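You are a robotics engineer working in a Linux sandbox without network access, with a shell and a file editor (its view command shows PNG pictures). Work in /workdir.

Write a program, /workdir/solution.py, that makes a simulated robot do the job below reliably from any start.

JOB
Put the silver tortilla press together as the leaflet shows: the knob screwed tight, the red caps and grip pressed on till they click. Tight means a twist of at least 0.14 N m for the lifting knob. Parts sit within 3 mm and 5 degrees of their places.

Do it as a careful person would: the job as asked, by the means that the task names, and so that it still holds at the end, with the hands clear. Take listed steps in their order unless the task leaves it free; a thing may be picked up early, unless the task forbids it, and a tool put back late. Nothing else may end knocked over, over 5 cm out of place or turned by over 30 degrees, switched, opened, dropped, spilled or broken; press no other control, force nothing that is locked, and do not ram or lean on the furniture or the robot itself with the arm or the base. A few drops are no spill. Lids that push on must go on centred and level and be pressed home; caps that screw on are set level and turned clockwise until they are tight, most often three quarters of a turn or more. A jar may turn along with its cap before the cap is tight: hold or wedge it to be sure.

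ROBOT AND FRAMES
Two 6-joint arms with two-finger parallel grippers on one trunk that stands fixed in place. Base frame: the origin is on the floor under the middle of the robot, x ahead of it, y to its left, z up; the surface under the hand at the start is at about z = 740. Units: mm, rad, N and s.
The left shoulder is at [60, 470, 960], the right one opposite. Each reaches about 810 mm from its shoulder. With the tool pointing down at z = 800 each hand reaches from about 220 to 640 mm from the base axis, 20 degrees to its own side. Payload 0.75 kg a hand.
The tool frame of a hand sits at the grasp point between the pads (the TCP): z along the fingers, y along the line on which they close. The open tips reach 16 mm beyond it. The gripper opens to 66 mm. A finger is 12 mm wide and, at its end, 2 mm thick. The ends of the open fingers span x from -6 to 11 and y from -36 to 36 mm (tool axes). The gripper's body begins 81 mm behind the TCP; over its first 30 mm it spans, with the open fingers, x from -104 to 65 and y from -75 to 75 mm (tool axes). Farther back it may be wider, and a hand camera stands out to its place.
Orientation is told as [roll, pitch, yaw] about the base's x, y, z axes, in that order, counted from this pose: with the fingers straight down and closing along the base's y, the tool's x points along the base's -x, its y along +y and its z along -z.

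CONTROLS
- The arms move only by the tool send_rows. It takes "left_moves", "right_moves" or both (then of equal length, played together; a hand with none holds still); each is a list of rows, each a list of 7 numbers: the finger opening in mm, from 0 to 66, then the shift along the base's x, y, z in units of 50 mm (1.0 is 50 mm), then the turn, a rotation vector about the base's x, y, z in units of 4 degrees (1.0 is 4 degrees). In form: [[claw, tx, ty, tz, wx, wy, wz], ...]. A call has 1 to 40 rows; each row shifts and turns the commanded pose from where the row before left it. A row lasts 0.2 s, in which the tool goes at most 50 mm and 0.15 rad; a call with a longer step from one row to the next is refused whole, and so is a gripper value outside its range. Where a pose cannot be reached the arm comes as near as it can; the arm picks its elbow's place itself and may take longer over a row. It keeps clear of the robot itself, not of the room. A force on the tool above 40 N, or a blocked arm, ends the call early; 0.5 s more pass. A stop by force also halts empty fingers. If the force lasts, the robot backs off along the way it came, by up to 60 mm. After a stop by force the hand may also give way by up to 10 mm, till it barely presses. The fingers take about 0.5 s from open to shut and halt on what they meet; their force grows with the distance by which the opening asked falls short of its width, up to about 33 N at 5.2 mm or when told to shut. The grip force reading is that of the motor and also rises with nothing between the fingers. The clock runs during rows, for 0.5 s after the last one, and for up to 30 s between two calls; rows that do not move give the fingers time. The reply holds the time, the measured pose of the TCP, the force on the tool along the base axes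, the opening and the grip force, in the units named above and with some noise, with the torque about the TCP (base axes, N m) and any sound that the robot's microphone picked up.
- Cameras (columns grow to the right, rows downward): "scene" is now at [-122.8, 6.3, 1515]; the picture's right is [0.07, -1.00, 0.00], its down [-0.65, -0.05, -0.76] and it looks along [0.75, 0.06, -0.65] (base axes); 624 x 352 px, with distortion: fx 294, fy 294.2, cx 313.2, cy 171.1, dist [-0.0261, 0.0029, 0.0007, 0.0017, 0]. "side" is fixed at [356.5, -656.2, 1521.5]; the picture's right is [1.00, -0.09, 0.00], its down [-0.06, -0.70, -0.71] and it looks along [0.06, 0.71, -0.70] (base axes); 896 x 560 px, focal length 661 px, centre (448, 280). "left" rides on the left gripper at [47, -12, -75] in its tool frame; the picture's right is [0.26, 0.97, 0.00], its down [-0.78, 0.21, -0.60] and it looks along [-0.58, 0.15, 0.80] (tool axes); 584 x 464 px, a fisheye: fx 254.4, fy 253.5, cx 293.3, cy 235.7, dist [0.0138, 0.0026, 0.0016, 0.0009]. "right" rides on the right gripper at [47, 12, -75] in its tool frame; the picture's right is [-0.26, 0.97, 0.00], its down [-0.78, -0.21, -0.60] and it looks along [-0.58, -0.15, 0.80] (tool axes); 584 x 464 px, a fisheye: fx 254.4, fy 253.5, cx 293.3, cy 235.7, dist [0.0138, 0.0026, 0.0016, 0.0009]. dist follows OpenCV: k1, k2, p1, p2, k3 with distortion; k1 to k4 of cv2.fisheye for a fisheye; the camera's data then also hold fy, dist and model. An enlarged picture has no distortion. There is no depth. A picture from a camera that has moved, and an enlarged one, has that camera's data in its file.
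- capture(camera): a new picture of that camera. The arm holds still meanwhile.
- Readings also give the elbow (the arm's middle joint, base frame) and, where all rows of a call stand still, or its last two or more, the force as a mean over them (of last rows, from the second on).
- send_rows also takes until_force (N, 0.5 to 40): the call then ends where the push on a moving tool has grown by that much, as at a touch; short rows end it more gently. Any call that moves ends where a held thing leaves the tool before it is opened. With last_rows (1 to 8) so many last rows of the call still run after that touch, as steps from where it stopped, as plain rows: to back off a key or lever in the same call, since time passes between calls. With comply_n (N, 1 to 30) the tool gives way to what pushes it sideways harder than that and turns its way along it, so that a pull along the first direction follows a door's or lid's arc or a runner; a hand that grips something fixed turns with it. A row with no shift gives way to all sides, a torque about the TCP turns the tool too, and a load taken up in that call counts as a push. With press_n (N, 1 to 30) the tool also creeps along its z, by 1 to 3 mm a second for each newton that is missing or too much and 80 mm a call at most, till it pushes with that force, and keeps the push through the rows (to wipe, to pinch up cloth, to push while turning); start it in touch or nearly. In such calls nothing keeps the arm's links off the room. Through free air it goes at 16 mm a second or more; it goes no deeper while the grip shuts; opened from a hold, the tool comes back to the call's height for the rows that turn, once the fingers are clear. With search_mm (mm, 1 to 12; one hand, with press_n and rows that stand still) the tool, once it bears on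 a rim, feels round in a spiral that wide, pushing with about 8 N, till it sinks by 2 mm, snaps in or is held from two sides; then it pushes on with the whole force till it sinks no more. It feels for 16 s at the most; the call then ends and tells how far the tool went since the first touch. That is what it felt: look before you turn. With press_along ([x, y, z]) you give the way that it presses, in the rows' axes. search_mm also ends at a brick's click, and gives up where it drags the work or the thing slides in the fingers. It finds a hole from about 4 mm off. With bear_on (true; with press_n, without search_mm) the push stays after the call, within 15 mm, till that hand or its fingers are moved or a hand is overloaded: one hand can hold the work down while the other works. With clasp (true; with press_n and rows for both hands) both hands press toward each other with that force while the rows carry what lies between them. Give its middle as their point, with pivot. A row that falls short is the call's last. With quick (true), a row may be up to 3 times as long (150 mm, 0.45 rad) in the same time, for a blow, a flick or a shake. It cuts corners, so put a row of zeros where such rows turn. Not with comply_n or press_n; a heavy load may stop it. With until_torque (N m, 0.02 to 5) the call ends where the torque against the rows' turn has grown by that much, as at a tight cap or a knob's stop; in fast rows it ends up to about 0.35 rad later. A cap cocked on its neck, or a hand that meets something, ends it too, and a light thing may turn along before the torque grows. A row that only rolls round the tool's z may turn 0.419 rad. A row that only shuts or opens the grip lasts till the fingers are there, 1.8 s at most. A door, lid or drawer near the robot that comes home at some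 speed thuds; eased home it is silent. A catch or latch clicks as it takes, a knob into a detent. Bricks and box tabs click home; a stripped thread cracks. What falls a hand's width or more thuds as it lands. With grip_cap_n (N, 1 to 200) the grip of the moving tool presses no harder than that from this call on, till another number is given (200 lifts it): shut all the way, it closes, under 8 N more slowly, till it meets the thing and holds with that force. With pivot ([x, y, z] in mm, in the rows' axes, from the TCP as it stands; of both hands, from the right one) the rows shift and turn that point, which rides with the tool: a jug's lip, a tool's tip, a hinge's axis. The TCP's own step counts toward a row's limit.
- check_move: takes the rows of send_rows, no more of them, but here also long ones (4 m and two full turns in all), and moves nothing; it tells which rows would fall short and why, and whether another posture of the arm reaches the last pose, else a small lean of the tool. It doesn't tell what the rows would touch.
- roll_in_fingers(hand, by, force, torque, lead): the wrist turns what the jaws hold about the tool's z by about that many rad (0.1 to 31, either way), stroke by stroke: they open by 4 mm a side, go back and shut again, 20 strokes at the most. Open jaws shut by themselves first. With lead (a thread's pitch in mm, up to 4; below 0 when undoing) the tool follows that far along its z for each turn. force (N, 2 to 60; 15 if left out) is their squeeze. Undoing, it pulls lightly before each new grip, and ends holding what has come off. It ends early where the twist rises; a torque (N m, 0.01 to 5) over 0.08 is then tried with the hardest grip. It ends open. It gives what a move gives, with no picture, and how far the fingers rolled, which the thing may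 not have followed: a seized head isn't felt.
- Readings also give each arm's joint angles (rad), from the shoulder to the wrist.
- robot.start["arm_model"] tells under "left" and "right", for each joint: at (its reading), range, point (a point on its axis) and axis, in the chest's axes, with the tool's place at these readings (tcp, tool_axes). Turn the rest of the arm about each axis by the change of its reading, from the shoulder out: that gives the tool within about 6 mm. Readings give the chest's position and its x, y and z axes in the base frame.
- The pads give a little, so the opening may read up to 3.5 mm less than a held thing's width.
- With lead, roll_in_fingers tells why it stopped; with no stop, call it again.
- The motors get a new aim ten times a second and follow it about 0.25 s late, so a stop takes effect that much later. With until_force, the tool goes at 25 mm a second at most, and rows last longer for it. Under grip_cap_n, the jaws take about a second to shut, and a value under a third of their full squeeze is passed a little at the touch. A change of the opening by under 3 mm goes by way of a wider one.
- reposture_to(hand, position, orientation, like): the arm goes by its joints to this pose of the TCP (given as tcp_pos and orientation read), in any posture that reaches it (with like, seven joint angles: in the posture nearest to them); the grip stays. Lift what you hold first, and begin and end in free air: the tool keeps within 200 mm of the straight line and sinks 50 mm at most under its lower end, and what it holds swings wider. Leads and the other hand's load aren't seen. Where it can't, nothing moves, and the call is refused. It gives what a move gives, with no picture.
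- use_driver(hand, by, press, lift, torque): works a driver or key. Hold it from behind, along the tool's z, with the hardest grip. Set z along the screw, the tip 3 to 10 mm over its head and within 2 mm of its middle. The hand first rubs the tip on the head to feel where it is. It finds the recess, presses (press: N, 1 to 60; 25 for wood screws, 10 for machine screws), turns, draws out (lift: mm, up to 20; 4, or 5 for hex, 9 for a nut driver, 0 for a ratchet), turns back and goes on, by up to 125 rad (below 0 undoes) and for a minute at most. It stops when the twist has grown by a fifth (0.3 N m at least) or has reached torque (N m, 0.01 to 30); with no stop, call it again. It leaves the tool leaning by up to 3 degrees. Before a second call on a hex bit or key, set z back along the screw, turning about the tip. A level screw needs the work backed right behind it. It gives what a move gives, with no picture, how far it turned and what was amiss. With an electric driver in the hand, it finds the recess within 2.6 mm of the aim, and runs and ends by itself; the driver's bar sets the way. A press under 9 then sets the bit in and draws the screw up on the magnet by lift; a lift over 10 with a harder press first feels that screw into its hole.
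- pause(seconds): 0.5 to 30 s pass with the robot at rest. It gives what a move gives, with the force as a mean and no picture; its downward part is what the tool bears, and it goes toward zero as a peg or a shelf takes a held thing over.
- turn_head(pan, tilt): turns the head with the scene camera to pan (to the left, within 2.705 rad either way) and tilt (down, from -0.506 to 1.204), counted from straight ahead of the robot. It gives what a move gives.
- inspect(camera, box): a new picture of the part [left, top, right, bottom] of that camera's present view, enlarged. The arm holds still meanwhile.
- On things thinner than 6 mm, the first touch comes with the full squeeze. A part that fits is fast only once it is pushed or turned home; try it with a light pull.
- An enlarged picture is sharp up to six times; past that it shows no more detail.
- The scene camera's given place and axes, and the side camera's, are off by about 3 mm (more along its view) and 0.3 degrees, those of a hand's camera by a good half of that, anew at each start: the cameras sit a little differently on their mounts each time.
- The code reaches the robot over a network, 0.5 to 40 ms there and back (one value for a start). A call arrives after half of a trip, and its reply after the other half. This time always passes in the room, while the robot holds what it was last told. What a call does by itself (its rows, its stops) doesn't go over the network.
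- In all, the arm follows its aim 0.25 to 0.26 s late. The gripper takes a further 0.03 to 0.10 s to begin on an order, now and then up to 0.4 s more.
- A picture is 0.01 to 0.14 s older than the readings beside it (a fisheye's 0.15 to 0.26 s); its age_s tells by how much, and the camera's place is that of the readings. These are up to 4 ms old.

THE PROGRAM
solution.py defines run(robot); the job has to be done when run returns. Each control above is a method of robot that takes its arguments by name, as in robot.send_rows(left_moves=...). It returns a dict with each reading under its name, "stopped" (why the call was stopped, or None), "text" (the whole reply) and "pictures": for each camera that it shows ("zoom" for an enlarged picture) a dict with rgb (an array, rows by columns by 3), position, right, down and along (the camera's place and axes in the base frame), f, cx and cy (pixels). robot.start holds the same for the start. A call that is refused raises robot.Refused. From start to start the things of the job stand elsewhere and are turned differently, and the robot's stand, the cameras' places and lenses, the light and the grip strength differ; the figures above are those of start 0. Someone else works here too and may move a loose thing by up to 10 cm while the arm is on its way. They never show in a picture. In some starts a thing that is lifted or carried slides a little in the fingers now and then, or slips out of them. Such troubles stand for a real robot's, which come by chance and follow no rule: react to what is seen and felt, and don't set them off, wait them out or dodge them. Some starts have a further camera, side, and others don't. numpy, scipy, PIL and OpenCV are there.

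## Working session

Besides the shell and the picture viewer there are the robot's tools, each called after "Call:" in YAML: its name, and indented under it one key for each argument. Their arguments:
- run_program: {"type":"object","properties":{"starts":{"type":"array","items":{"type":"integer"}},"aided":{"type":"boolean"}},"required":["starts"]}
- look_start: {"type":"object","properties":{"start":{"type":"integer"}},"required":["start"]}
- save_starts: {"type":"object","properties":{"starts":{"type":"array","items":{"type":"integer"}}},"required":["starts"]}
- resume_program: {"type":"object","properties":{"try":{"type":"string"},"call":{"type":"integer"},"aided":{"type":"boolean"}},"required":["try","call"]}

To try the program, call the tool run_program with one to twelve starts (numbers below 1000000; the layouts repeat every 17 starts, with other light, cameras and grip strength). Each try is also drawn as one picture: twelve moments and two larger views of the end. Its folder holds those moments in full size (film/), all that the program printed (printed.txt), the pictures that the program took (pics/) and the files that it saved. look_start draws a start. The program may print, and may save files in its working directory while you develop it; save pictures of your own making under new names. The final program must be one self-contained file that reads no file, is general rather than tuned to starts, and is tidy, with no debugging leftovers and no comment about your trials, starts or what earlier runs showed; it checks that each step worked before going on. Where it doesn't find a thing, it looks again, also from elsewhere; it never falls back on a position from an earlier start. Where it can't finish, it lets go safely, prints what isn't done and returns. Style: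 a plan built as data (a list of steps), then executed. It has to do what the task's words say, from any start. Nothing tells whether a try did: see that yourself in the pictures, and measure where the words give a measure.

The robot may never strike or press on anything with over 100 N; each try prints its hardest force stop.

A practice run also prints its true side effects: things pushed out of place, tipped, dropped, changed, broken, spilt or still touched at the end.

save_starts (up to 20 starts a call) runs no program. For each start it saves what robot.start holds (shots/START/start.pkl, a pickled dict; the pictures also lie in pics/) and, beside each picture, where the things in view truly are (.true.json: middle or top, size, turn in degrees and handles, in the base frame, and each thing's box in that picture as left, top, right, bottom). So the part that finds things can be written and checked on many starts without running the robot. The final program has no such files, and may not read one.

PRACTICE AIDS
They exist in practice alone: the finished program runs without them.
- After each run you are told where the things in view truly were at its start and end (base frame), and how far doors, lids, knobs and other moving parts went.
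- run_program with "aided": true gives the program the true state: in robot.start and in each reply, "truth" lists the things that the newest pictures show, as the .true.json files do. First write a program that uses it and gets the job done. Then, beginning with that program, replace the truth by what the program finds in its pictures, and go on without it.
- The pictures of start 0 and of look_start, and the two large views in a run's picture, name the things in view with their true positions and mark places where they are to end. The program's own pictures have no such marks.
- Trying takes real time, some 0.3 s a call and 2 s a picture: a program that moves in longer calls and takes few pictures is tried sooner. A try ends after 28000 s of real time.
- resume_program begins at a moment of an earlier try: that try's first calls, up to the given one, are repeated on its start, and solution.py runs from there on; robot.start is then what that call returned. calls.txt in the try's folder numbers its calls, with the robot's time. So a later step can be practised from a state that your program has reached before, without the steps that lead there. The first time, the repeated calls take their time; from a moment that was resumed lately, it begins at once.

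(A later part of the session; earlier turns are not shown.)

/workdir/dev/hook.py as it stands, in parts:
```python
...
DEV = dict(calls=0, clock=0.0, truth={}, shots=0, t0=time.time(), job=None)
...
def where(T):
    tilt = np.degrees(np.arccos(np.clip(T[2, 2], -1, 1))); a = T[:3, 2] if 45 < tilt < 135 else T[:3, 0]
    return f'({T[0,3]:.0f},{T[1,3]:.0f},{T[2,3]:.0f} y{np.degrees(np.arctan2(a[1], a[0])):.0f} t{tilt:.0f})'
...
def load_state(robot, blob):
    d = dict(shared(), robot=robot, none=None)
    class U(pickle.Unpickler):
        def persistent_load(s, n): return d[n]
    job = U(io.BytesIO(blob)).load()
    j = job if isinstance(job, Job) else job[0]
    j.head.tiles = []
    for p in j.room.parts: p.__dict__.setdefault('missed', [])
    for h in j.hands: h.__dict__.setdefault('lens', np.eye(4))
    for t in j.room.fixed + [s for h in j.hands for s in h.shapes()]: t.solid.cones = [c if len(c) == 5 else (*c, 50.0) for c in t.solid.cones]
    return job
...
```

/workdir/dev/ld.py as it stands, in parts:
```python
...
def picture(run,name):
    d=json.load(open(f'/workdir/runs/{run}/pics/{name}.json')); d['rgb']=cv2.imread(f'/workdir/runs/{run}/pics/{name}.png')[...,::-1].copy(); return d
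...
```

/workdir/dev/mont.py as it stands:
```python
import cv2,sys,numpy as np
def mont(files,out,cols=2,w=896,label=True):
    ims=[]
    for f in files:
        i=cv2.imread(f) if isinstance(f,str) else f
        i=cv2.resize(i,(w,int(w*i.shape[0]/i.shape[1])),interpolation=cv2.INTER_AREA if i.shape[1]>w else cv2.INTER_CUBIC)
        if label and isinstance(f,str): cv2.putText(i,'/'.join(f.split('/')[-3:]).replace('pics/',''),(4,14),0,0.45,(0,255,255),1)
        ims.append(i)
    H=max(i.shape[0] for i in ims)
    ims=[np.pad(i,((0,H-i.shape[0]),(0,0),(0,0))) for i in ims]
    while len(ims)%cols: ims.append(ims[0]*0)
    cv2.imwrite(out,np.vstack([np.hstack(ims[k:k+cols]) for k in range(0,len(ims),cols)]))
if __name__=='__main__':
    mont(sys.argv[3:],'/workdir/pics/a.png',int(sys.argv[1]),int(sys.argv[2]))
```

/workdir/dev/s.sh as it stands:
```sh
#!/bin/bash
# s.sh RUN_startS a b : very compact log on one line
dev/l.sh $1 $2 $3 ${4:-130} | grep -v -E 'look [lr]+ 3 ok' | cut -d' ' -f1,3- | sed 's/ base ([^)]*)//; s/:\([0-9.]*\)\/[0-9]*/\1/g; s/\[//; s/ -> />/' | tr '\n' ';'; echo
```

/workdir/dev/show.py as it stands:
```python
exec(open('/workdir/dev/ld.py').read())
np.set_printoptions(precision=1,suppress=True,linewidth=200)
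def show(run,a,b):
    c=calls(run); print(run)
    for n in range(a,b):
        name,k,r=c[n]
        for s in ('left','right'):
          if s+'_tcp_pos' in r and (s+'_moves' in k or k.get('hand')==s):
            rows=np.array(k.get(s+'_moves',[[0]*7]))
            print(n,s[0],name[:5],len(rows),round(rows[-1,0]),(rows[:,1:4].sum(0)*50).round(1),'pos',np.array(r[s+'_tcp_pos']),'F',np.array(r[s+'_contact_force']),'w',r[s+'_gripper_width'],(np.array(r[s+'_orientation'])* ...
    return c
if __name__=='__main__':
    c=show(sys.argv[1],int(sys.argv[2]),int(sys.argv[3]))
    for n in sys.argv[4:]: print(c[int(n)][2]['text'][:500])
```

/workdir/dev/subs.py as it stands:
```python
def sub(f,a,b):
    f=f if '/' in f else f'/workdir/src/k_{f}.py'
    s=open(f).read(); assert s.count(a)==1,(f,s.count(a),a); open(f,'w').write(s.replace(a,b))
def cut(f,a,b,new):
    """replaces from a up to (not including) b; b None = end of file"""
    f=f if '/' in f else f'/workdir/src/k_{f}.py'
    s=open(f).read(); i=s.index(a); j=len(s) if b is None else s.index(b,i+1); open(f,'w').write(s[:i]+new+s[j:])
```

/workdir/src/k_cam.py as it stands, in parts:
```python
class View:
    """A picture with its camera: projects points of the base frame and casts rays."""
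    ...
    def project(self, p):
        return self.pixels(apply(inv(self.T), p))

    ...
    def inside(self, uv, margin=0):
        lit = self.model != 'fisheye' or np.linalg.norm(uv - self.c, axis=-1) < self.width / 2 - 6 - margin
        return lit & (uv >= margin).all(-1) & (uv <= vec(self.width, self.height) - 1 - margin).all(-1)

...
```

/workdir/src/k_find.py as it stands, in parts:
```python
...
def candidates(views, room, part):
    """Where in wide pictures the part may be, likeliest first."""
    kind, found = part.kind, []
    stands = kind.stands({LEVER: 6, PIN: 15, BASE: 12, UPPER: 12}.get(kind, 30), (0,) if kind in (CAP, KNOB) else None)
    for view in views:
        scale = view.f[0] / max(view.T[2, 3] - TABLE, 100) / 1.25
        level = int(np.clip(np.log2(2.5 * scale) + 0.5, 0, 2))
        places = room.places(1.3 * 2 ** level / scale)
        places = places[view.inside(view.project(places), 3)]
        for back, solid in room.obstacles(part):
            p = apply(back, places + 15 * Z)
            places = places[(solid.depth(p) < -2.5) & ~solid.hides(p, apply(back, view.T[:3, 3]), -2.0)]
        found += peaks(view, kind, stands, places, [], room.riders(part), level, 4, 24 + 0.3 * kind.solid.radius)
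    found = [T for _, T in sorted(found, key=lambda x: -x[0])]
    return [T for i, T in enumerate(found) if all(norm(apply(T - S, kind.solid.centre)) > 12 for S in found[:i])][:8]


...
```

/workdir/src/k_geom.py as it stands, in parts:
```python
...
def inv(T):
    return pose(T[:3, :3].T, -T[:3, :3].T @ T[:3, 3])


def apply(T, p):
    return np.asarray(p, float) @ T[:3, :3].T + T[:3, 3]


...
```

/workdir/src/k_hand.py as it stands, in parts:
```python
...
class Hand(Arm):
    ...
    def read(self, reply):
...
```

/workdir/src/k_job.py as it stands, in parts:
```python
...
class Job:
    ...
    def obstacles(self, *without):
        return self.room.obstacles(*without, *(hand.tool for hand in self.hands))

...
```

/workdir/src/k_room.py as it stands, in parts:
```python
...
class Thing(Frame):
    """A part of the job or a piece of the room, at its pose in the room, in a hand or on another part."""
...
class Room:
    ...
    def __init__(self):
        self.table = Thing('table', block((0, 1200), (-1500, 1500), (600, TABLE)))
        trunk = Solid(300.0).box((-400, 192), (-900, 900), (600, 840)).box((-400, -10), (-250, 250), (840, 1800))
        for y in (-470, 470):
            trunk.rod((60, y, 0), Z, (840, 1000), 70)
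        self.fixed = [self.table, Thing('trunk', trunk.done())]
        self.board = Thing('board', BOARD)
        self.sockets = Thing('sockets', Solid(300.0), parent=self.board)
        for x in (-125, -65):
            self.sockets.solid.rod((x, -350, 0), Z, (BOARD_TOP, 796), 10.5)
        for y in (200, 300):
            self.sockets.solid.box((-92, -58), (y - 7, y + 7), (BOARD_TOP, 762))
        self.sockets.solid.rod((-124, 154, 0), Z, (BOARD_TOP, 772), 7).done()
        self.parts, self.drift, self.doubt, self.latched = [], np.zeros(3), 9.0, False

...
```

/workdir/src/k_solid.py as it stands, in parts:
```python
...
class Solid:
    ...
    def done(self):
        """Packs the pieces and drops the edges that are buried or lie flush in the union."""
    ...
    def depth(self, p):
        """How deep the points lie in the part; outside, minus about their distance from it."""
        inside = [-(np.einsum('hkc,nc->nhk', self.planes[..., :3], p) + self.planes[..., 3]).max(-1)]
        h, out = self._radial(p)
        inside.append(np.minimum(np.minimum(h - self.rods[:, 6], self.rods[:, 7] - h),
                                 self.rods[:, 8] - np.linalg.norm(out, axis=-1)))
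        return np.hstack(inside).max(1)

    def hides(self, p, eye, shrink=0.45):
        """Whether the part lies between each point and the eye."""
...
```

View /workdir/pics/a.png

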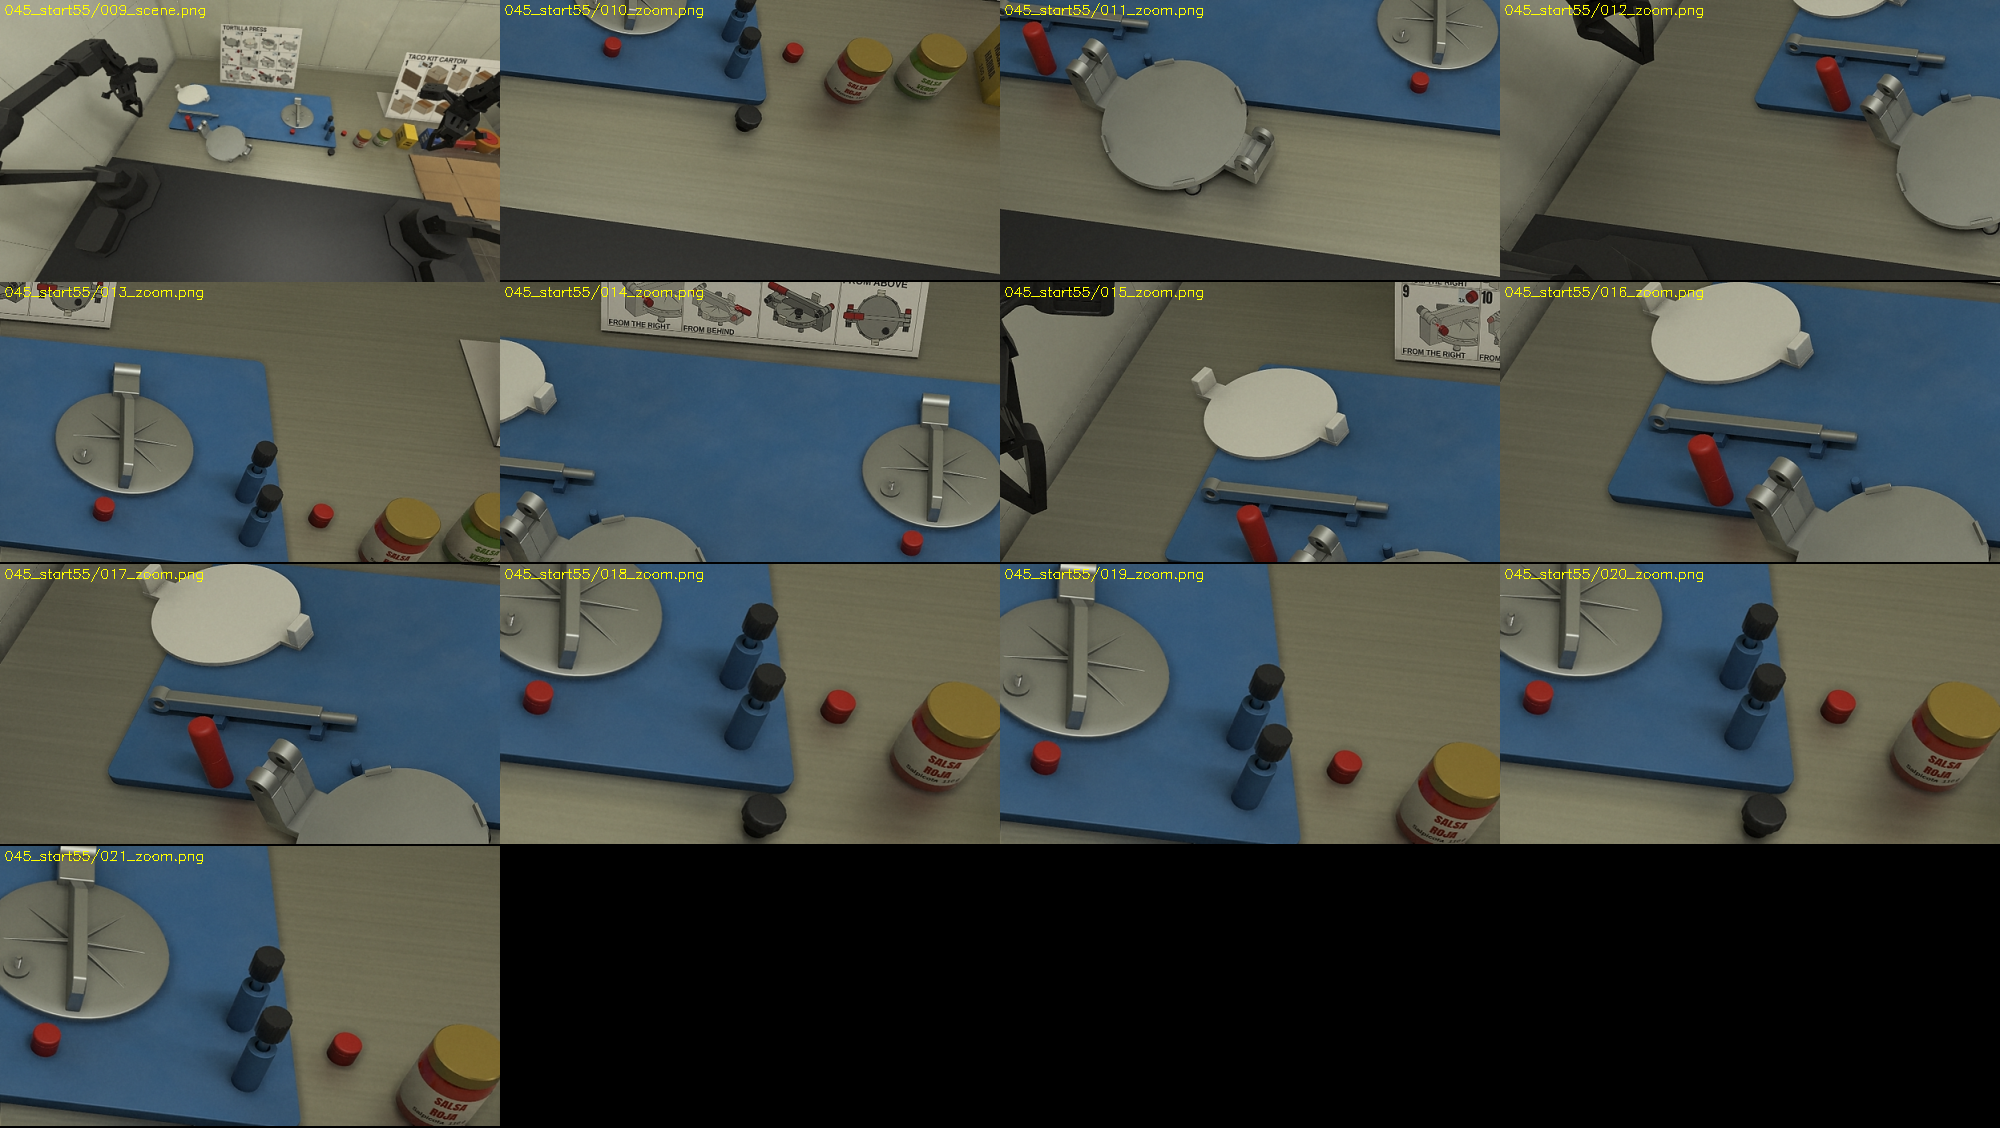

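```bash
cd /workdir && cat src/k_solid.py | sed -n 1,163p | grep -n -A32 'def hides'; cat > dev/t24.py <<'EOF'
exec(open('/workdir/dev/ld.py').read())
run='045_start55'
job=load_state(None,open(f'/workdir/runs/{run}/tr_62.pk','rb').read()); DEV['job']=job
room=job.room
print(where(room.board.T),[(p.name,p.found,where(p.world)) for p in room.parts])
v=View(picture(run,'013_zoom'))
print(v.T)
places=room.places(10); places=places[v.inside(v.project(places),3)]
print(len(places))
for t in room.fixed:
    back=inv(t.world); p=apply(back,places+15*Z)
    print(t.name,(t.solid.depth(p)<-2.5).mean(),(~t.solid.hides(p,apply(back,v.T[:3,3]),-2.0)).mean(), apply(back,v.T[:3,3]))
EOF
python dev/t24.py
```

```text
110:    def hides(self, p, eye, shrink=0.45):
111-        """Whether the part lies between each point and the eye."""
112-        hidden = np.zeros(len(p), bool)
113-        if len(self.planes):
114-            flat = self.planes.reshape(-1, 4)
115-            a = (p @ flat[:, :3].T + flat[:, 3] + shrink).reshape(len(p), *self.planes.shape[:2])
116-            b = self.planes[..., :3] @ eye + self.planes[..., 3] + shrink
117-            t = a / (a - b + 1e-9)
118-            enter = np.where(a > 0, np.where(b > 0, 2.0, t), 0.0).max(-1)
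119-            leave = np.where((a <= 0) & (b > 0), t, 1.0).min(-1)
120-            hidden |= (enter < leave).any(1)
121-        if len(self.rods):
122-            h, out = self._radial(p)
123-            h1, out1 = self._radial(eye[None])
124-            d = out1 - out
125-            a, b = (d * d).sum(-1) + 1e-9, (d * out).sum(-1)
126-            root = b * b - a * ((out * out).sum(-1) - (self.rods[:, 8] - shrink) ** 2)
127-            span = np.sqrt(np.maximum(root, 0))
128-            t0, t1 = ((self.rods[:, k] + s - h) / (h1 - h + 1e-9) for k, s in ((6, shrink), (7, -shrink)))
129-            enter = np.maximum(np.maximum((-b - span) / a, np.minimum(t0, t1)), 0)
130-            leave = np.minimum(np.minimum((-b + span) / a, np.maximum(t0, t1)), 1)
131-            hidden |= (enter < leave).any(1)
132-        return hidden
133-
134-    def outline(self, eye):
135-        """Edge points as seen from the eye, with tangents, weights and, on the outline, outward normals."""
136-        e = self.edges
137-        p, t, n1, n2, fillet = e[:, :3], e[:, 3:6], e[:, 6:9], e[:, 9:12], e[:, 12:13]
138-        look = unit(eye - p)
139-        f1, f2 = (n1 * look).sum(1), (n2 * look).sum(1)
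140-        rim = (f1 * f2 < 0)[:, None]
141-        side = unit(np.cross(t, look))
142-        side *= np.sign((side * (n1 + n2)).sum(1))[:, None]
(584,103,-0 y0 t0) [('base', True, '(568,-287,746 y-78 t6)'), ('upper plate', False, '(0,0,0 y0 t0)'), ('lower plate', True, '(602,-113,752 y0 t3)'), ('lever', np.True_, '(504,466,770 y-180 t0)'), ('pin', np.True_, '(458,-249,752 y-7 t0)'), ('pin', np.True_, '(519,-249,752 y-6 t0)'), ('grip', True, '(431,393,764 y97 t90)'), ('knob', True, '(375,-263,740 y3 t0)'), ('cap', True, '(478,-90,752 y-0 t0)'), ('cap', True, '(420,349,752 y0 t0)')]
[[   0.1   -0.8    0.6 -134. ]
 [  -1.    -0.1    0.1   11. ]
 [  -0.    -0.6   -0.8 1497.8]
 [   0.     0.     0.     1. ]]
1859
table 1.0 1.0 [-134.    11.  1497.8]
trunk 1.0 0.0 [-134.    11.  1497.8]
board 1.0 1.0 [-718.5  -88.6 1497.8]
sockets 0.9935449166218397 0.9854760623991393 [-718.5  -88.6 1497.8]
leaflet 0.9757934373318988 0.9757934373318988 [-718.5  -88.6 1497.8]
wall 1.0 1.0 [-718.5  -88.6 1497.8]
back wall 1.0 1.0 [-718.5  -88.6 1497.8]
jars 0.956428187197418 0.9198493813878429 [-718.5  -88.6 1497.8]
boxes 1.0 1.0 [-718.5  -88.6 1497.8]
```

```bash
cd /workdir && python - <<'EOF'
exec(open('/workdir/dev/subs.py').read())
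sub('room',"""        self.fixed = [self.table, Thing('trunk', trunk.done())]
""","""        self.trunk = Thing('trunk', trunk.done())
        self.fixed = [self.table, self.trunk]
""")
sub('find',"room.obstacles(part):\n            p = apply(back, places","room.obstacles(part, room.trunk):\n            p = apply(back, places")
EOF
sed -i "s/    for h in j.hands: h.__dict__.setdefault('lens', np.eye(4))/&\n    j.room.__dict__.setdefault('trunk', j.room.fixed[1])/" dev/hook.py
cat dev/t6.py; for s in 52 53 56 57 58 59 60 61 63 65 66; do echo == $s; grep -E 'TROUBLE| survey' runs/045_start$s/log.txt | cut -c1-330 | head -4; done
```

```text
# offline survey on the saved zooms of runs 038/039; writes dev/lay/N.pkl
import os,time; os.environ['MODS']='k_geom k_cam k_solid k_fit k_parts k_kinds k_room k_find'
exec(open('/workdir/dev/lib.py').read())
N={'base':'press base','lower plate':'lower press plate','upper plate':'upper press plate','lever':'press lever','pin':'pivot pin','grip':'lever grip','cap':'pin cap','knob':'lifting knob'}
class R:
    def __init__(s,r): s.r=r; s.z=[load(f) for f in zooms(r)]
    def turn_head(s,**k): pass
    def capture(s,camera):
        f=sorted(glob.glob(f'/workdir/runs/{s.r}/pics/*scene.png'))[-1]; d=json.load(open(f.replace('.png','.json'))); d['rgb']=cv2.imread(f)[:,:,::-1].copy(); return {'pictures':{'scene':d}}
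def closeup(s,p,size):
    return min(s.robot.z,key=lambda z:np.abs((z.project(p)-(312,176))/(312,176)).max()+abs(np.log(max(size,330)/(352*norm(p-z.T[:3,3])/z.f[0])))*.5)
Head.closeup=closeup; ex=examine; sc=[]
def examine(*a):
    b=ex(*a); sc.append(b.score); return b
os.makedirs('/workdir/dev/lay',exist_ok=True)
for s in map(int,sys.argv[1:]):
    r=os.path.basename(glob.glob(f'/workdir/runs/03[89]_start{s}')[0]); _,_,tr,ml,mr=pickle.load(open(f'/workdir/runs/{r}/survey.pkl','rb'))
    room=Room(); room.parts=[Part(k) for k in (BASE,UPPER,LOWER,LEVER,PIN,PIN,GRIP,KNOB,CAP,CAP)]; h=Head(R(r),room); h.overlook(0); o=[]; es=[]
    for p in room.parts:
        del sc[:]; h.locate(p); ts=[t for t in tr if t['name']==N[p.name]]; t=min(ts,key=lambda t:norm(p.middle-t['centre'])); e=p.middle-t['centre']; tl=np.degrees(np.arccos(np.clip(p.T[2,2],-1,1))); es.append(e)
        o.append(f"{p.name[:2]}{'' if p.found else '!!'} {'/'.join(f'{x*100:.0f}' for x in sc)} e{norm(e):.0f}"+(f" t{tl:.0f}" if tl>9 else ''))
    print(s,' | '.join(o),flush=True); pickle.dump((room.board.T,[(p.name,p.T) for p in room.parts],ml,mr,np.median(es,0)),open(f'/workdir/dev/lay/{s}.pkl','wb'))
== 52
[53 97/431]  survey base(574,176,752 y-88 t1) upper(578,-40,752 y-87 t1) lower(637,374,752 y-173 t1) lever(491,513,768 y180 t1) pin(505,-188,752 y4 t0) pin(446,-188,752 y-3 t0) grip(370,176,740 y10 t0) knob(390,50,740 y-0 t0) cap(559,-264,740 y1 t0) cap(373,-102,740 y21 t0) drift (0.0 0.0 0.0)
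[105 181/618] TROUBLE the cap is not where it should be @ bring_near park hop pick take approach look
[146 206/702]  survey base(570,153,750 y-90 t1) upper(564,-60,751 y-90 t1) lower(634,348,751 y-175 t1) lever(493,509,767 y179 t2) pin(506,-194,752 y7 t0) pin(447,-194,752 y-10 t0) grip(307,243,752 y60 t90) knob(452,256,752 y-30 t0) cap(540,-273,740 y-11 t0) cap(347,-30,758 y0 t180) drift (0.4 -5.2 0.0)
[150 226/758] TROUBLE the cap lies another way round @ bring_near park hop pick take approach look check_stance
== 53
[46 85/413]  survey base(552,160,752 y-88 t1) upper(599,-39,751 y-94 t3) lower(613,453,752 y-79 t1) lever(500,522,770 y180 t0) pin(509,-190,752 y2 t0) pin(449,-190,752 y-4 t0) grip(628,287,764 y-3 t90) knob(336,114,740 y-9 t0) cap(469,-24,752 y18 t0) cap(613,286,752 y-0 t0) drift (0.0 0.0 0.0)
[304 403/999]  survey base(631,136,752 y-89 t0) upper(326,-328,739 y-151 t0) lower(639,463,752 y-81 t0) lever(510,522,768 y179 t1) pin(288,191,744 y56 t83) pin(232,288,743 y28 t83) grip(636,296,764 y20 t90) knob(358,202,740 y-45 t0) cap(368,-235,750 y85 t89) cap(346,-245,751 y87 t90) drift (8.7 -0.5 0.0)
[364 461/1136]  survey base(332,-41,740 y-91 t0) upper(324,-329,739 y-151 t0) lower(637,462,752 y-81 t0) lever(508,522,768 y179 t1) pin(287,190,744 y56 t83) pin(230,289,743 y26 t83) grip(634,295,764 y20 t89) knob(356,202,740 y-45 t0) cap(366,-236,749 y85 t89) cap(350,-240,740 y-0 t0) drift (6.8 -1.0 0.0)
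[534 675/1578] TROUBLE the cap is not where it should be @ press_on bring fetch pick take approach look
== 56
[53 98/426]  survey base(589,153,752 y-90 t2) upper(500,-109,753 y-84 t4) lower(620,367,752 y-91 t3) lever(501,469,769 y180 t1) pin(449,-240,752 y-3 t0) pin(509,-241,752 y2 t0) grip(399,176,752 y174 t90) knob(536,-315,740 y-0 t0) cap(334,-129,740 y-18 t0) cap(339,205,751 y171 t90) drift (0.0 0.0 0.0)
[105 182/620] TROUBLE the pin is not where it should be @ bring_near park hop pick take approach look
[165 248/770]  survey base(618,159,752 y-92 t0) upper(338,-343,739 y-178 t0) lower(646,378,752 y90 t0) lever(510,473,769 y179 t1) pin(459,-236,752 y-5 t1) pin(518,-237,752 y-7 t0) grip(418,182,751 y177 t88) knob(560,-310,740 y2 t0) cap(298,-228,740 y45 t0) cap(496,-291,740 y17 t0) drift (8.9 3.7 0.0)
[272 390/1050]  survey base(335,-40,740 y-91 t0) upper(335,-344,738 y-178 t0) lower(642,377,752 y90 t0) lever(507,472,769 y179 t1) pin(287,264,745 y-86 t84) pin(452,318,755 y92 t83) grip(415,181,750 y177 t88) knob(557,-311,740 y-4 t0) cap(295,-229,740 y45 t0) cap(501,-301,740 y7 t0) drift (5.5 2.8 0.0)
== 57
[46 86/469]  survey base(444,106,747 y85 t7) upper(565,-140,752 y-90 t0) lower(633,335,752 y90 t2) lever(503,422,769 y179 t1) pin(440,-285,752 y2 t0) pin(500,-287,752 y1 t0) grip(443,258,752 y0 t1) knob(441,-384,749 y-112 t70) cap(555,-345,740 y-0 t0) cap(561,-323,763 y-169 t90) drift (0.0 0.0 0.0)
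[63 125/576] TROUBLE the left hand fell short (stopped in row 5 (left hand): the held thing left the tool; the commanded pose is now the measured one) @ bring_near park hop put slide carry_out
[124 191/745]  survey base(453,96,746 y84 t6) upper(568,-155,752 y-91 t0) lower(642,323,752 y-91 t0) lever(509,420,769 y178 t1) pin(446,-288,752 y0 t0) pin(506,-289,752 y-1 t0) grip(366,290,752 y-25 t82) knob(398,-151,740 y-8 t0) cap(551,-368,740 y3 t0) cap(553,-337,751 y-81 t90) drift (5.7 -2.2 0.0)
[166 269/928] TROUBLE the right hand fell short (stopped in row 5 (right hand): the arm was blocked; the commanded pose is now the measured one) @ bring_near park hop put go travel carry_out
== 58
[53 120/484]  survey base(510,272,752 y-88 t3) upper(559,19,750 y-96 t1) lower(660,542,753 y-16 t2) lever(490,625,770 y-180 t0) pin(505,-86,752 y-2 t0) pin(445,-86,752 y-3 t0) grip(724,246,752 y-5 t1) knob(366,-37,740 y-0 t0) cap(679,131,763 y64 t90) cap(698,246,763 y-70 t90) drift (0.0 0.0 0.0)
[57 149/599] TROUBLE the grip is not where it should be @ bring_near park hop pick take approach look
[115 224/806]  survey base(483,271,752 y-82 t0) upper(563,50,752 y-90 t0) lower(629,560,752 y170 t0) lever(490,625,770 y-180 t0) pin(506,-86,752 y-4 t0) pin(445,-86,752 y-8 t0) grip(724,246,752 y5 t1) knob(376,-26,740 y7 t0) cap(680,132,763 y69 t90) cap(445,-157,740 y-12 t0) drift (0.0 0.0 0.0)
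[152 296/975] TROUBLE the knob is not where it should be @ bring_near park hop pick take approach look
== 59
[53 154/645]  survey base(492,266,752 y87 t3) upper(612,74,752 y-178 t1) lower(632,515,751 y-92 t3) lever(498,621,770 y-180 t0) pin(511,-91,752 y8 t0) pin(450,-91,752 y-8 t0) grip(399,122,752 y-179 t90) knob(634,-140,749 y168 t70) cap(364,33,740 y-4 t0) cap(334,96,751 y-173 t90) drift (0.0 0.0 0.0)
[70 192/732] TROUBLE the left hand fell short (stopped in row 12 (left hand): the held thing left the tool; the commanded pose is now the measured one) @ bring_near park hop put go travel carry_out
[117 229/838]  survey base(503,251,752 y88 t0) upper(626,40,752 y178 t1) lower(639,522,752 y-90 t0) lever(503,616,770 y-180 t0) pin(516,-96,752 y17 t0) pin(455,-96,752 y-15 t0) grip(324,-5,752 y-82 t90) knob(600,-142,755 y78 t52) cap(378,15,740 y8 t0) cap(364,33,740 y-10 t0) drift (5.1 -5.1 0.0)
[169 316/1011] TROUBLE the cap is not where it should be @ bring_near park hop pick take approach look
== 60
[49 95/402]  survey base(556,-302,740 y167 t0) upper(580,7,755 y-87 t3) lower(636,514,753 y94 t2) lever(494,572,771 y-179 t0) pin(509,-141,752 y-5 t0) pin(448,-141,752 y-3 t0) grip(370,136,740 y-8 t1) knob(357,-140,749 y98 t69) cap(388,-52,751 y111 t90) cap(317,132,751 y-14 t90) drift (0.0 0.0 0.0)
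[49 95/496] TROUBLE the base cannot be brought to where both hands reach it @ bring_near
[91 156/666]  survey base(555,-258,740 y86 t0) upper(565,-5,755 y-90 t0) lower(647,510,752 y93 t0) lever(494,572,771 y-179 t1) pin(509,-141,752 y-10 t0) pin(449,-141,752 y3 t0) grip(365,131,740 y-12 t0) knob(339,-128,767 y-4 t180) cap(375,-34,740 y8 t0) cap(392,157,740 y-0 t0) drift (0.0 0.0 0.0)
[91 156/735] TROUBLE the base cannot be brought to where both hands reach it @ bring_near
== 61
[59 124/461]  survey base(569,157,752 y-90 t1) upper(627,-134,752 y2 t0) lower(639,491,752 y83 t0) lever(498,523,771 y-180 t0) pin(511,-192,752 y-3 t0) pin(450,-192,752 y-3 t0) grip(376,372,740 y3 t0) knob(475,23,752 y3 t0) cap(365,-88,740 y0 t0) cap(583,-247,740 y1 t0) drift (0.0 0.0 0.0)
[95 185/596] TROUBLE the cap is not where it should be @ bring_near park hop pick take approach look
[137 214/686]  survey base(576,160,753 y-90 t1) upper(632,-134,753 y1 t1) lower(644,493,752 y-97 t1) lever(499,522,771 y-179 t1) pin(512,-193,752 y-7 t0) pin(451,-193,752 y-5 t0) grip(377,375,740 y-1 t1) knob(355,158,740 y75 t0) cap(310,-57,740 y11 t0) cap(586,-249,740 y2 t0) drift (1.1 -1.1 0.0)
[207 328/894] TROUBLE the pin is not where it should be @ bring_near park hop pick take approach look
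== 63
[59 123/522]  survey base(440,106,747 y-101 t8) upper(588,-97,752 y-86 t3) lower(606,452,752 y-78 t1) lever(494,471,769 y179 t1) pin(445,-235,752 y-3 t0) pin(504,-235,752 y-9 t0) grip(379,325,740 y6 t2) knob(533,-373,749 y74 t70) cap(329,309,751 y-92 t90) cap(711,-298,740 y2 t0) drift (0.0 0.0 0.0)
[272 417/1062]  survey base(388,19,745 y-65 t6) upper(304,-331,739 y179 t1) lower(606,439,751 y-81 t0) lever(489,465,769 y179 t1) pin(276,185,744 y24 t83) pin(409,302,755 y88 t83) grip(368,314,740 y8 t0) knob(361,-174,767 y0 t180) cap(757,-269,751 y97 t90) cap(694,-300,740 y9 t0) drift (-5.3 -6.1 0.0)
[792 1133/2290] TROUBLE the left fingers shut to 24 mm, not 30 @ screw_tight pinch
[803 1142/2312]  survey base(396,22,745 y-68 t6) lever(493,468,768 y179 t1) pin(280,189,743 y24 t83) grip(371,317,740 y5 t0) cap(742,-260,740 y0 t0) drift (-1.8 -2.6 0.0)
== 65
[46 91/431]  survey base(573,85,757 y-88 t1) upper(587,-136,752 y-87 t1) lower(634,371,752 y-72 t2) lever(494,433,769 y180 t1) pin(444,-273,752 y-2 t0) pin(504,-273,752 y2 t0) grip(415,354,752 y-0 t1) knob(534,-428,749 y89 t70) cap(432,-54,770 y-0 t180) cap(442,-120,763 y87 t90) drift (0.0 0.0 0.0)
[50 109/498] TROUBLE the cap lies another way round @ bring_near park hop pick take approach look check_stance
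[91 138/588]  survey base(564,72,751 y-90 t0) upper(558,-141,752 y-90 t0) lower(623,358,752 y105 t0) lever(490,431,769 y179 t1) pin(439,-276,752 y-4 t0) pin(499,-276,752 y4 t0) grip(408,349,752 y-1 t1) knob(242,35,755 y78 t90) cap(426,-56,752 y0 t1) cap(426,-106,752 y3 t0) drift (-5.0 -2.2 0.0)
[94 154/638] TROUBLE the knob is not where it should be @ bring_near park picks glance look
== 66
[62 126/518]  survey base(543,155,752 y-86 t0) upper(547,-54,753 y-89 t5) lower(649,447,752 y94 t1) lever(504,522,771 y-180 t0) pin(517,-193,752 y6 t0) pin(456,-192,752 y9 t0) grip(383,236,740 y0 t3) knob(353,-163,740 y-0 t0) cap(439,-95,752 y-11 t0) cap(694,-201,752 y5 t0) drift (0.0 0.0 0.0)
[250 416/1043] TROUBLE the pin is not where it should be @ bring_near park hop pick take approach look
[292 443/1128]  survey base(584,174,753 y-90 t1) upper(309,-292,740 y24 t0) lower(678,466,753 y90 t1) lever(507,536,771 y-179 t1) pin(266,258,744 y28 t84) pin(460,-180,752 y12 t0) grip(364,185,752 y84 t90) knob(320,222,739 y-78 t1) cap(368,-183,739 y22 t1) cap(334,172,751 y-93 t90) drift (3.5 13.8 0.0)
[443 623/1475]  survey base(383,-48,747 y-91 t7) upper(331,-291,740 y56 t0) lower(675,456,753 y90 t1) lever(505,526,771 y-179 t1) pin(262,251,743 y25 t83) pin(461,258,755 y24 t83) grip(361,176,752 y84 t90) knob(317,212,739 y-76 t1) cap(569,-52,752 y-9 t0) cap(545,-57,763 y168 t90) drift (1.2 4.3 0.0)
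```

```bash
cd /workdir && sed -i 's/del sc\[:\]; h.locate(p);/del sc[:]; h.locate([p]);/; s/; pickle.dump((room.board.T.*$//' dev/t6.py && (python dev/t6.py 4 9 2 > /tmp/t6a.txt 2>&1 &) ; cat dev/l.sh; dev/s.sh 045_start53 525 770
```

```text
#!/bin/bash
# l.sh RUN_START from to [width]: log lines between two call numbers, compact
awk -v a=$2 -v b=$3 '{n=substr($1,2)+0} n>=a && n<=b' /workdir/runs/$1/log.txt | sed 's/ tool ([^)]*)\( ([^)]*)\)\?//; s/  */ /g; s/-0\.0/0/g; s/\.0\b//g' | cut -c1-${4:-170}
530 look lr 15 ok base0.58 upper0.63 lower0.61 pin0.56 (0.7 0.8 -0.7) ;530 left; misfits upper(0.5 0.7) lower(1.6 0.8) pin(1 1.3);530 STEP 4 press a cap on the hinge pin;531 take right cap (345,-239,740 y-0 t0) s-40 c1.4;534 look r 32 FAIL cap0.00 (0 0 0) ;534 TROUBLE the cap is not where it should be @ press_on bring fetch pick take approach look;593 survey base(327,-41,740 y-92 t1) lever(503,522,768 y179 t1) pin(282,191,743 y56 t83) grip(614,276,764 y-125 t90) kn;593 take right cap (362,-217,751 y-95 t90) s-90 c0.4;597 look r 32 ok cap0.86 (-10.1 2.5 6.9) ;602 pinched w19.5 off (-0.1 0.3 0.1 -0.1 -0.2 -0.1);605 put (295,-190,751 y-90 t90);615 look r 32 ok cap0.83 (-0.2 -1.5 4.1) ;615 take right cap (296,-191,751 y-90 t91) s-48 c2.2;618 look r 32 ok cap0.90 (10.3 -0.7 -3.3) ;625 pinched w20.5 off (1.2 1.7 -0.8 -0.2 -0.3 0.3);630 take left pin (436,-80,785 y88 t92) s75 c0.4;634 look l 32 ok base0.52 upper0.69 lower0.71 pin0.71 (1.4 1.6 -0.8) ;644 pinched w20.5 off (-0.3 -0.6 -1.3 -0.3 -0.6 0.2);647 look rl 32 ok base0.59 upper0.64 lower0.72 pin0.57 cap0.79 (-0.9 0.3 0.5) (-3.2 -2.1 4.1) sli;647 error (-1.7 0.3 36.6) mid (-1.4 0.1 36.6);649 steer (0 0 17.5)>(0.5 -0.5 16.9);652 error (2.4 -1.5 20.4) mid (2.4 -1.5 20.4);655 steer (0 0 14.5)>(1.1 0.3 14.1);656 push (-0.8 -0.2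 5.1)>(-1.6 -3.2 12.5);659 error (-2.2 -3.3 13) mid (-2 -3.3 12.9);664 steer (0 0 14.5)>(-0.5 0.9 15);665 push (0.4 -0.6 6)>(-2.1 -1.8 13.1);668 error (-2.4 -2.1 12.9) mid (-2.3 -2.1 12.9);670 steer (2.6 0 14.5)>(3.8 0.1 14.7);671 push (0.1 0 5.7)>(-0.9 -1.4 13.1);674 error (-1.6 -1.9 12.7) mid (-1.5 -1.9 12.7);679 steer (-2.6 0 14.5)>(-2.8 -0.4 13.7);680 push (-0.3 0.3 4.7)>(-3.4 -1.5 13);683 error (-4.2 -1.8 12.7) mid (-4.2 -1.8 12.7);688 steer (0 2.6 14.5)>(-0.7 3.5 15.4);689 push (0.5 0.6 6.4)>(-2.3 0 12.6);692 error (-2.8 -0.6 12.7) mid (-2.7 -0.6 12.7);697 steer (0 -2.6 14.5)>(-3.7 -1.8 16.5);698 push (2.6 -2.4 7.5)>(0.4 -3.1 13.1);701 error (-0.2 -3.7 12.9) mid (-0.2 -3.7 12.9);703 steer (4.6 0 14.5)>(5.6 0.1 14.3);704 push (0.6 -0.1 5.3)>(-0.7 -1.1 12.6);707 error (-0.6 -1.3 12.7) mid (-0.6 -1.2 12.7);712 steer (-4.6 0 14.5)>(-4.6 0.2 14.7);713 push (-1.6 -0.1 5.7)>(-3.8 -4.1 13.1);716 error (-4.6 -4.3 12.9) mid (-4.5 -4.3 12.9);720 steer (0 4.6 14.5)>(0.3 5.5 15.1);721 push (-0.2 1.3 6.1)>(-4.1 0.9 12.8);724 error (-4 0.5 12.8) mid (-3.9 0.6 12.8);729 steer (0 -4.6 14.5)>(0.6 -4.5 14.9);730 push (-0.4 -1.8 5.9)>(-1 -4.8 13);733 error (-1.8 -5.3 12.5) mid (-1.8 -5.3 12.5);738 steer (2.5 2.5 14.5)>(2.8 3.3 15.1);739 push (0.9 0.6 6.1)>(-3.5 0.1 12.7);742 error (-4 -0.5 12.7) mid (-3.9 -0.4 12.7);746 steer (-2.5 -2.5 14.5)>(-2.5 -1.1 13.8);747 push (-0.5 -1.5 4.8)>(-6 -3.2 12.7);750 error (-6.5 -3.3 12.7) mid (-6.1 -3.3 12.6);751 steer (-2.5 2.5 14.5)>(-2.9 2.3 14.1);752 push (-0.4 0.8 5.1)>(-4.4 0.7 12.6);755 error (-4.2 -0.1 12.5) mid (-4.3 -0.1 12.5);760 steer (2.5 -2.5 14.5)>(3.7 -1.5 14.3);761 push (-0.1 -1.4 5.3)>(-2.6 -6 12.5);764 error (-3.5 -5.7 12.3) mid (-3.4 -5.6 12.3);764 TROUBLE the cap does not slide home @ press_on insert;769 put (364,-239,751 y180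 t90);
```

```bash
cd /workdir && ls runs/045_start53/ov | tr '\n' ' ' | cut -c1-1200; python dev/mont.py 1 2000 runs/045_start53/ov/0652.jpg runs/045_start53/ov/0707.jpg; dev/show.py 045_start53 649 675 2>/dev/null || python dev/show.py 045_start53 649 675
```

```text
0050.jpg 0054.jpg 0059.jpg 0062.jpg 0070.jpg 0075.jpg 0080.jpg 0086.jpg 0089.jpg 0096.jpg 0099.jpg 0103.jpg 0112.jpg 0116.jpg 0119.jpg 0126.jpg 0130.jpg 0137.jpg 0140.jpg 0145.jpg 0150.jpg 0154.jpg 0162.jpg 0167.jpg 0174.jpg 0181.jpg 0185.jpg 0192.jpg 0197.jpg 0200.jpg 0206.jpg 0210.jpg 0217.jpg 0222.jpg 0225.jpg 0232.jpg 0236.jpg 0243.jpg 0246.jpg 0250.jpg 0308.jpg 0311.jpg 0368.jpg 0371.jpg 0376.jpg 0381.jpg 0385.jpg 0394.jpg 0398.jpg 0404.jpg 0408.jpg 0415.jpg 0423.jpg 0430.jpg 0435.jpg 0438.jpg 0444.jpg 0449.jpg 0454.jpg 0463.jpg 0467.jpg 0473.jpg 0479.jpg 0484.jpg 0487.jpg 0492.jpg 0499.jpg 0507.jpg 0524.jpg 0530.jpg 0534.jpg 0597.jpg 0600.jpg 0605.jpg 0608.jpg 0615.jpg 0618.jpg 0621.jpg 0628.jpg 0634.jpg 0638.jpg 0647.jpg 0652.jpg 0659.jpg 0668.jpg 0674.jpg 0683.jpg 0692.jpg 0701.jpg 0707.jpg 0716.jpg 0724.jpg 0733.jpg 0742.jpg 0750.jpg 0755.jpg 0764.jpg 0772.jpg 0779.jpg 0792.jpg 0797.jpg 0804.jpg 0809.jpg 0812.jpg 0821.jpg 0828.jpg 0836.jpg 0843.jpg 0850.jpg 0859.jpg 0867.jpg 0876.jpg 0886.jpg 0892.jpg 0898.jpg 0907.jpg 0912.jpg 0921.jpg 0929.jpg 0934.jpg 0943.jpg 0950.jpg 0964.jpg 0967.jpg 0976.jpg 0981.jpg 0984.jpg 0989.jpg 0997.jpg 1006.jpg 1034.jpg 1037.jpg 1045.jpg 104
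045_start53
649 r send_ 2 0 [1.5 3.4 3.9] pos [ 437.2 -104.4  792.5] F [-4.1 -2.2  1.7] w 20.5 [ 17. -38.  77.] 
653 r send_ 3 0 [-0.2  6.  -2. ] pos [435.8 -97.8 791.7] F [-3.6 -2.5  0.6] w 20.5 [ 17. -39.  76.] 
654 r send_ 2 0 [-3.5 -2.  -3.7] pos [436.1 -98.3 790. ] F [1.6 1.3 0.8] w 20.5 [ 17. -39.  76.] 
655 r send_ 2 0 [2.3 2.1 3.6] pos [435.7 -97.7 791.2] F [-6. -3.  2.] w 20.5 [ 17. -39.  76.] 
656 r send_ 4 0 [ 0.6  9.5 -1.4] pos [439.3 -96.2 788.5] F [ -8.4 -14.    5.7] w 20.5 [ 17. -38.  76.] 
660 r send_ 2 0 [ 4.  -9.2 18.9] pos [436.4 -97.3 793.3] F [ 6.3  2.1 -3.1] w 20.5 [ 17. -40.  76.] 
661 r send_ 2 0 [-2.1  1.4 -2.3] pos [435.7 -96.8 792.3] F [ 5.5  2.5 -3. ] w 20.5 [ 17. -40.  76.] 
662 r send_ 2 0 [ 0.2 -0.4 -1.7] pos [436.9 -96.8 791.7] F [ 5.1  1.6 -2.7] w 20.5 [ 16. -40.  76.] 
663 r send_ 2 0 [-1.3 -0.6 -1.6] pos [435.  -97.4 789.5] F [ 6.3  2.7 -3.2] w 20.5 [ 17. -39.  76.] 
664 r send_ 2 0 [ 5.2 -0.2  4.2] pos [435.1 -97.9 789.5] F [-0.1  0.5 -3.1] w 20.5 [ 16. -39.  76.] 
665 r send_ 4 0 [ -4.7   7.9 -18.1] pos [438.1 -96.1 787.9] F [ -8.7 -14.1   4.9] w 20.5 [ 17. -39.  76.] 
669 r send_ 2 0 [ 4.4 -9.1 20. ] pos [438.9 -97.8 792.9] F [ 4.8  4.1 -3.3] w 20.5 [ 17. -40.  76.] 
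670 r send_ 2 0 [-5.5  2.1 -0.7] pos [436.5 -97.9 793.2] F [ 3.8  3.6 -3. ] w 20.5 [ 18. -40.  76.] 
671 r send_ 4 0 [ -0.9   8.1 -20.1] pos [438.  -96.2 788.6] F [ -7.9 -12.1   5.8] w 20.5 [ 18. -40.  76.] 
```

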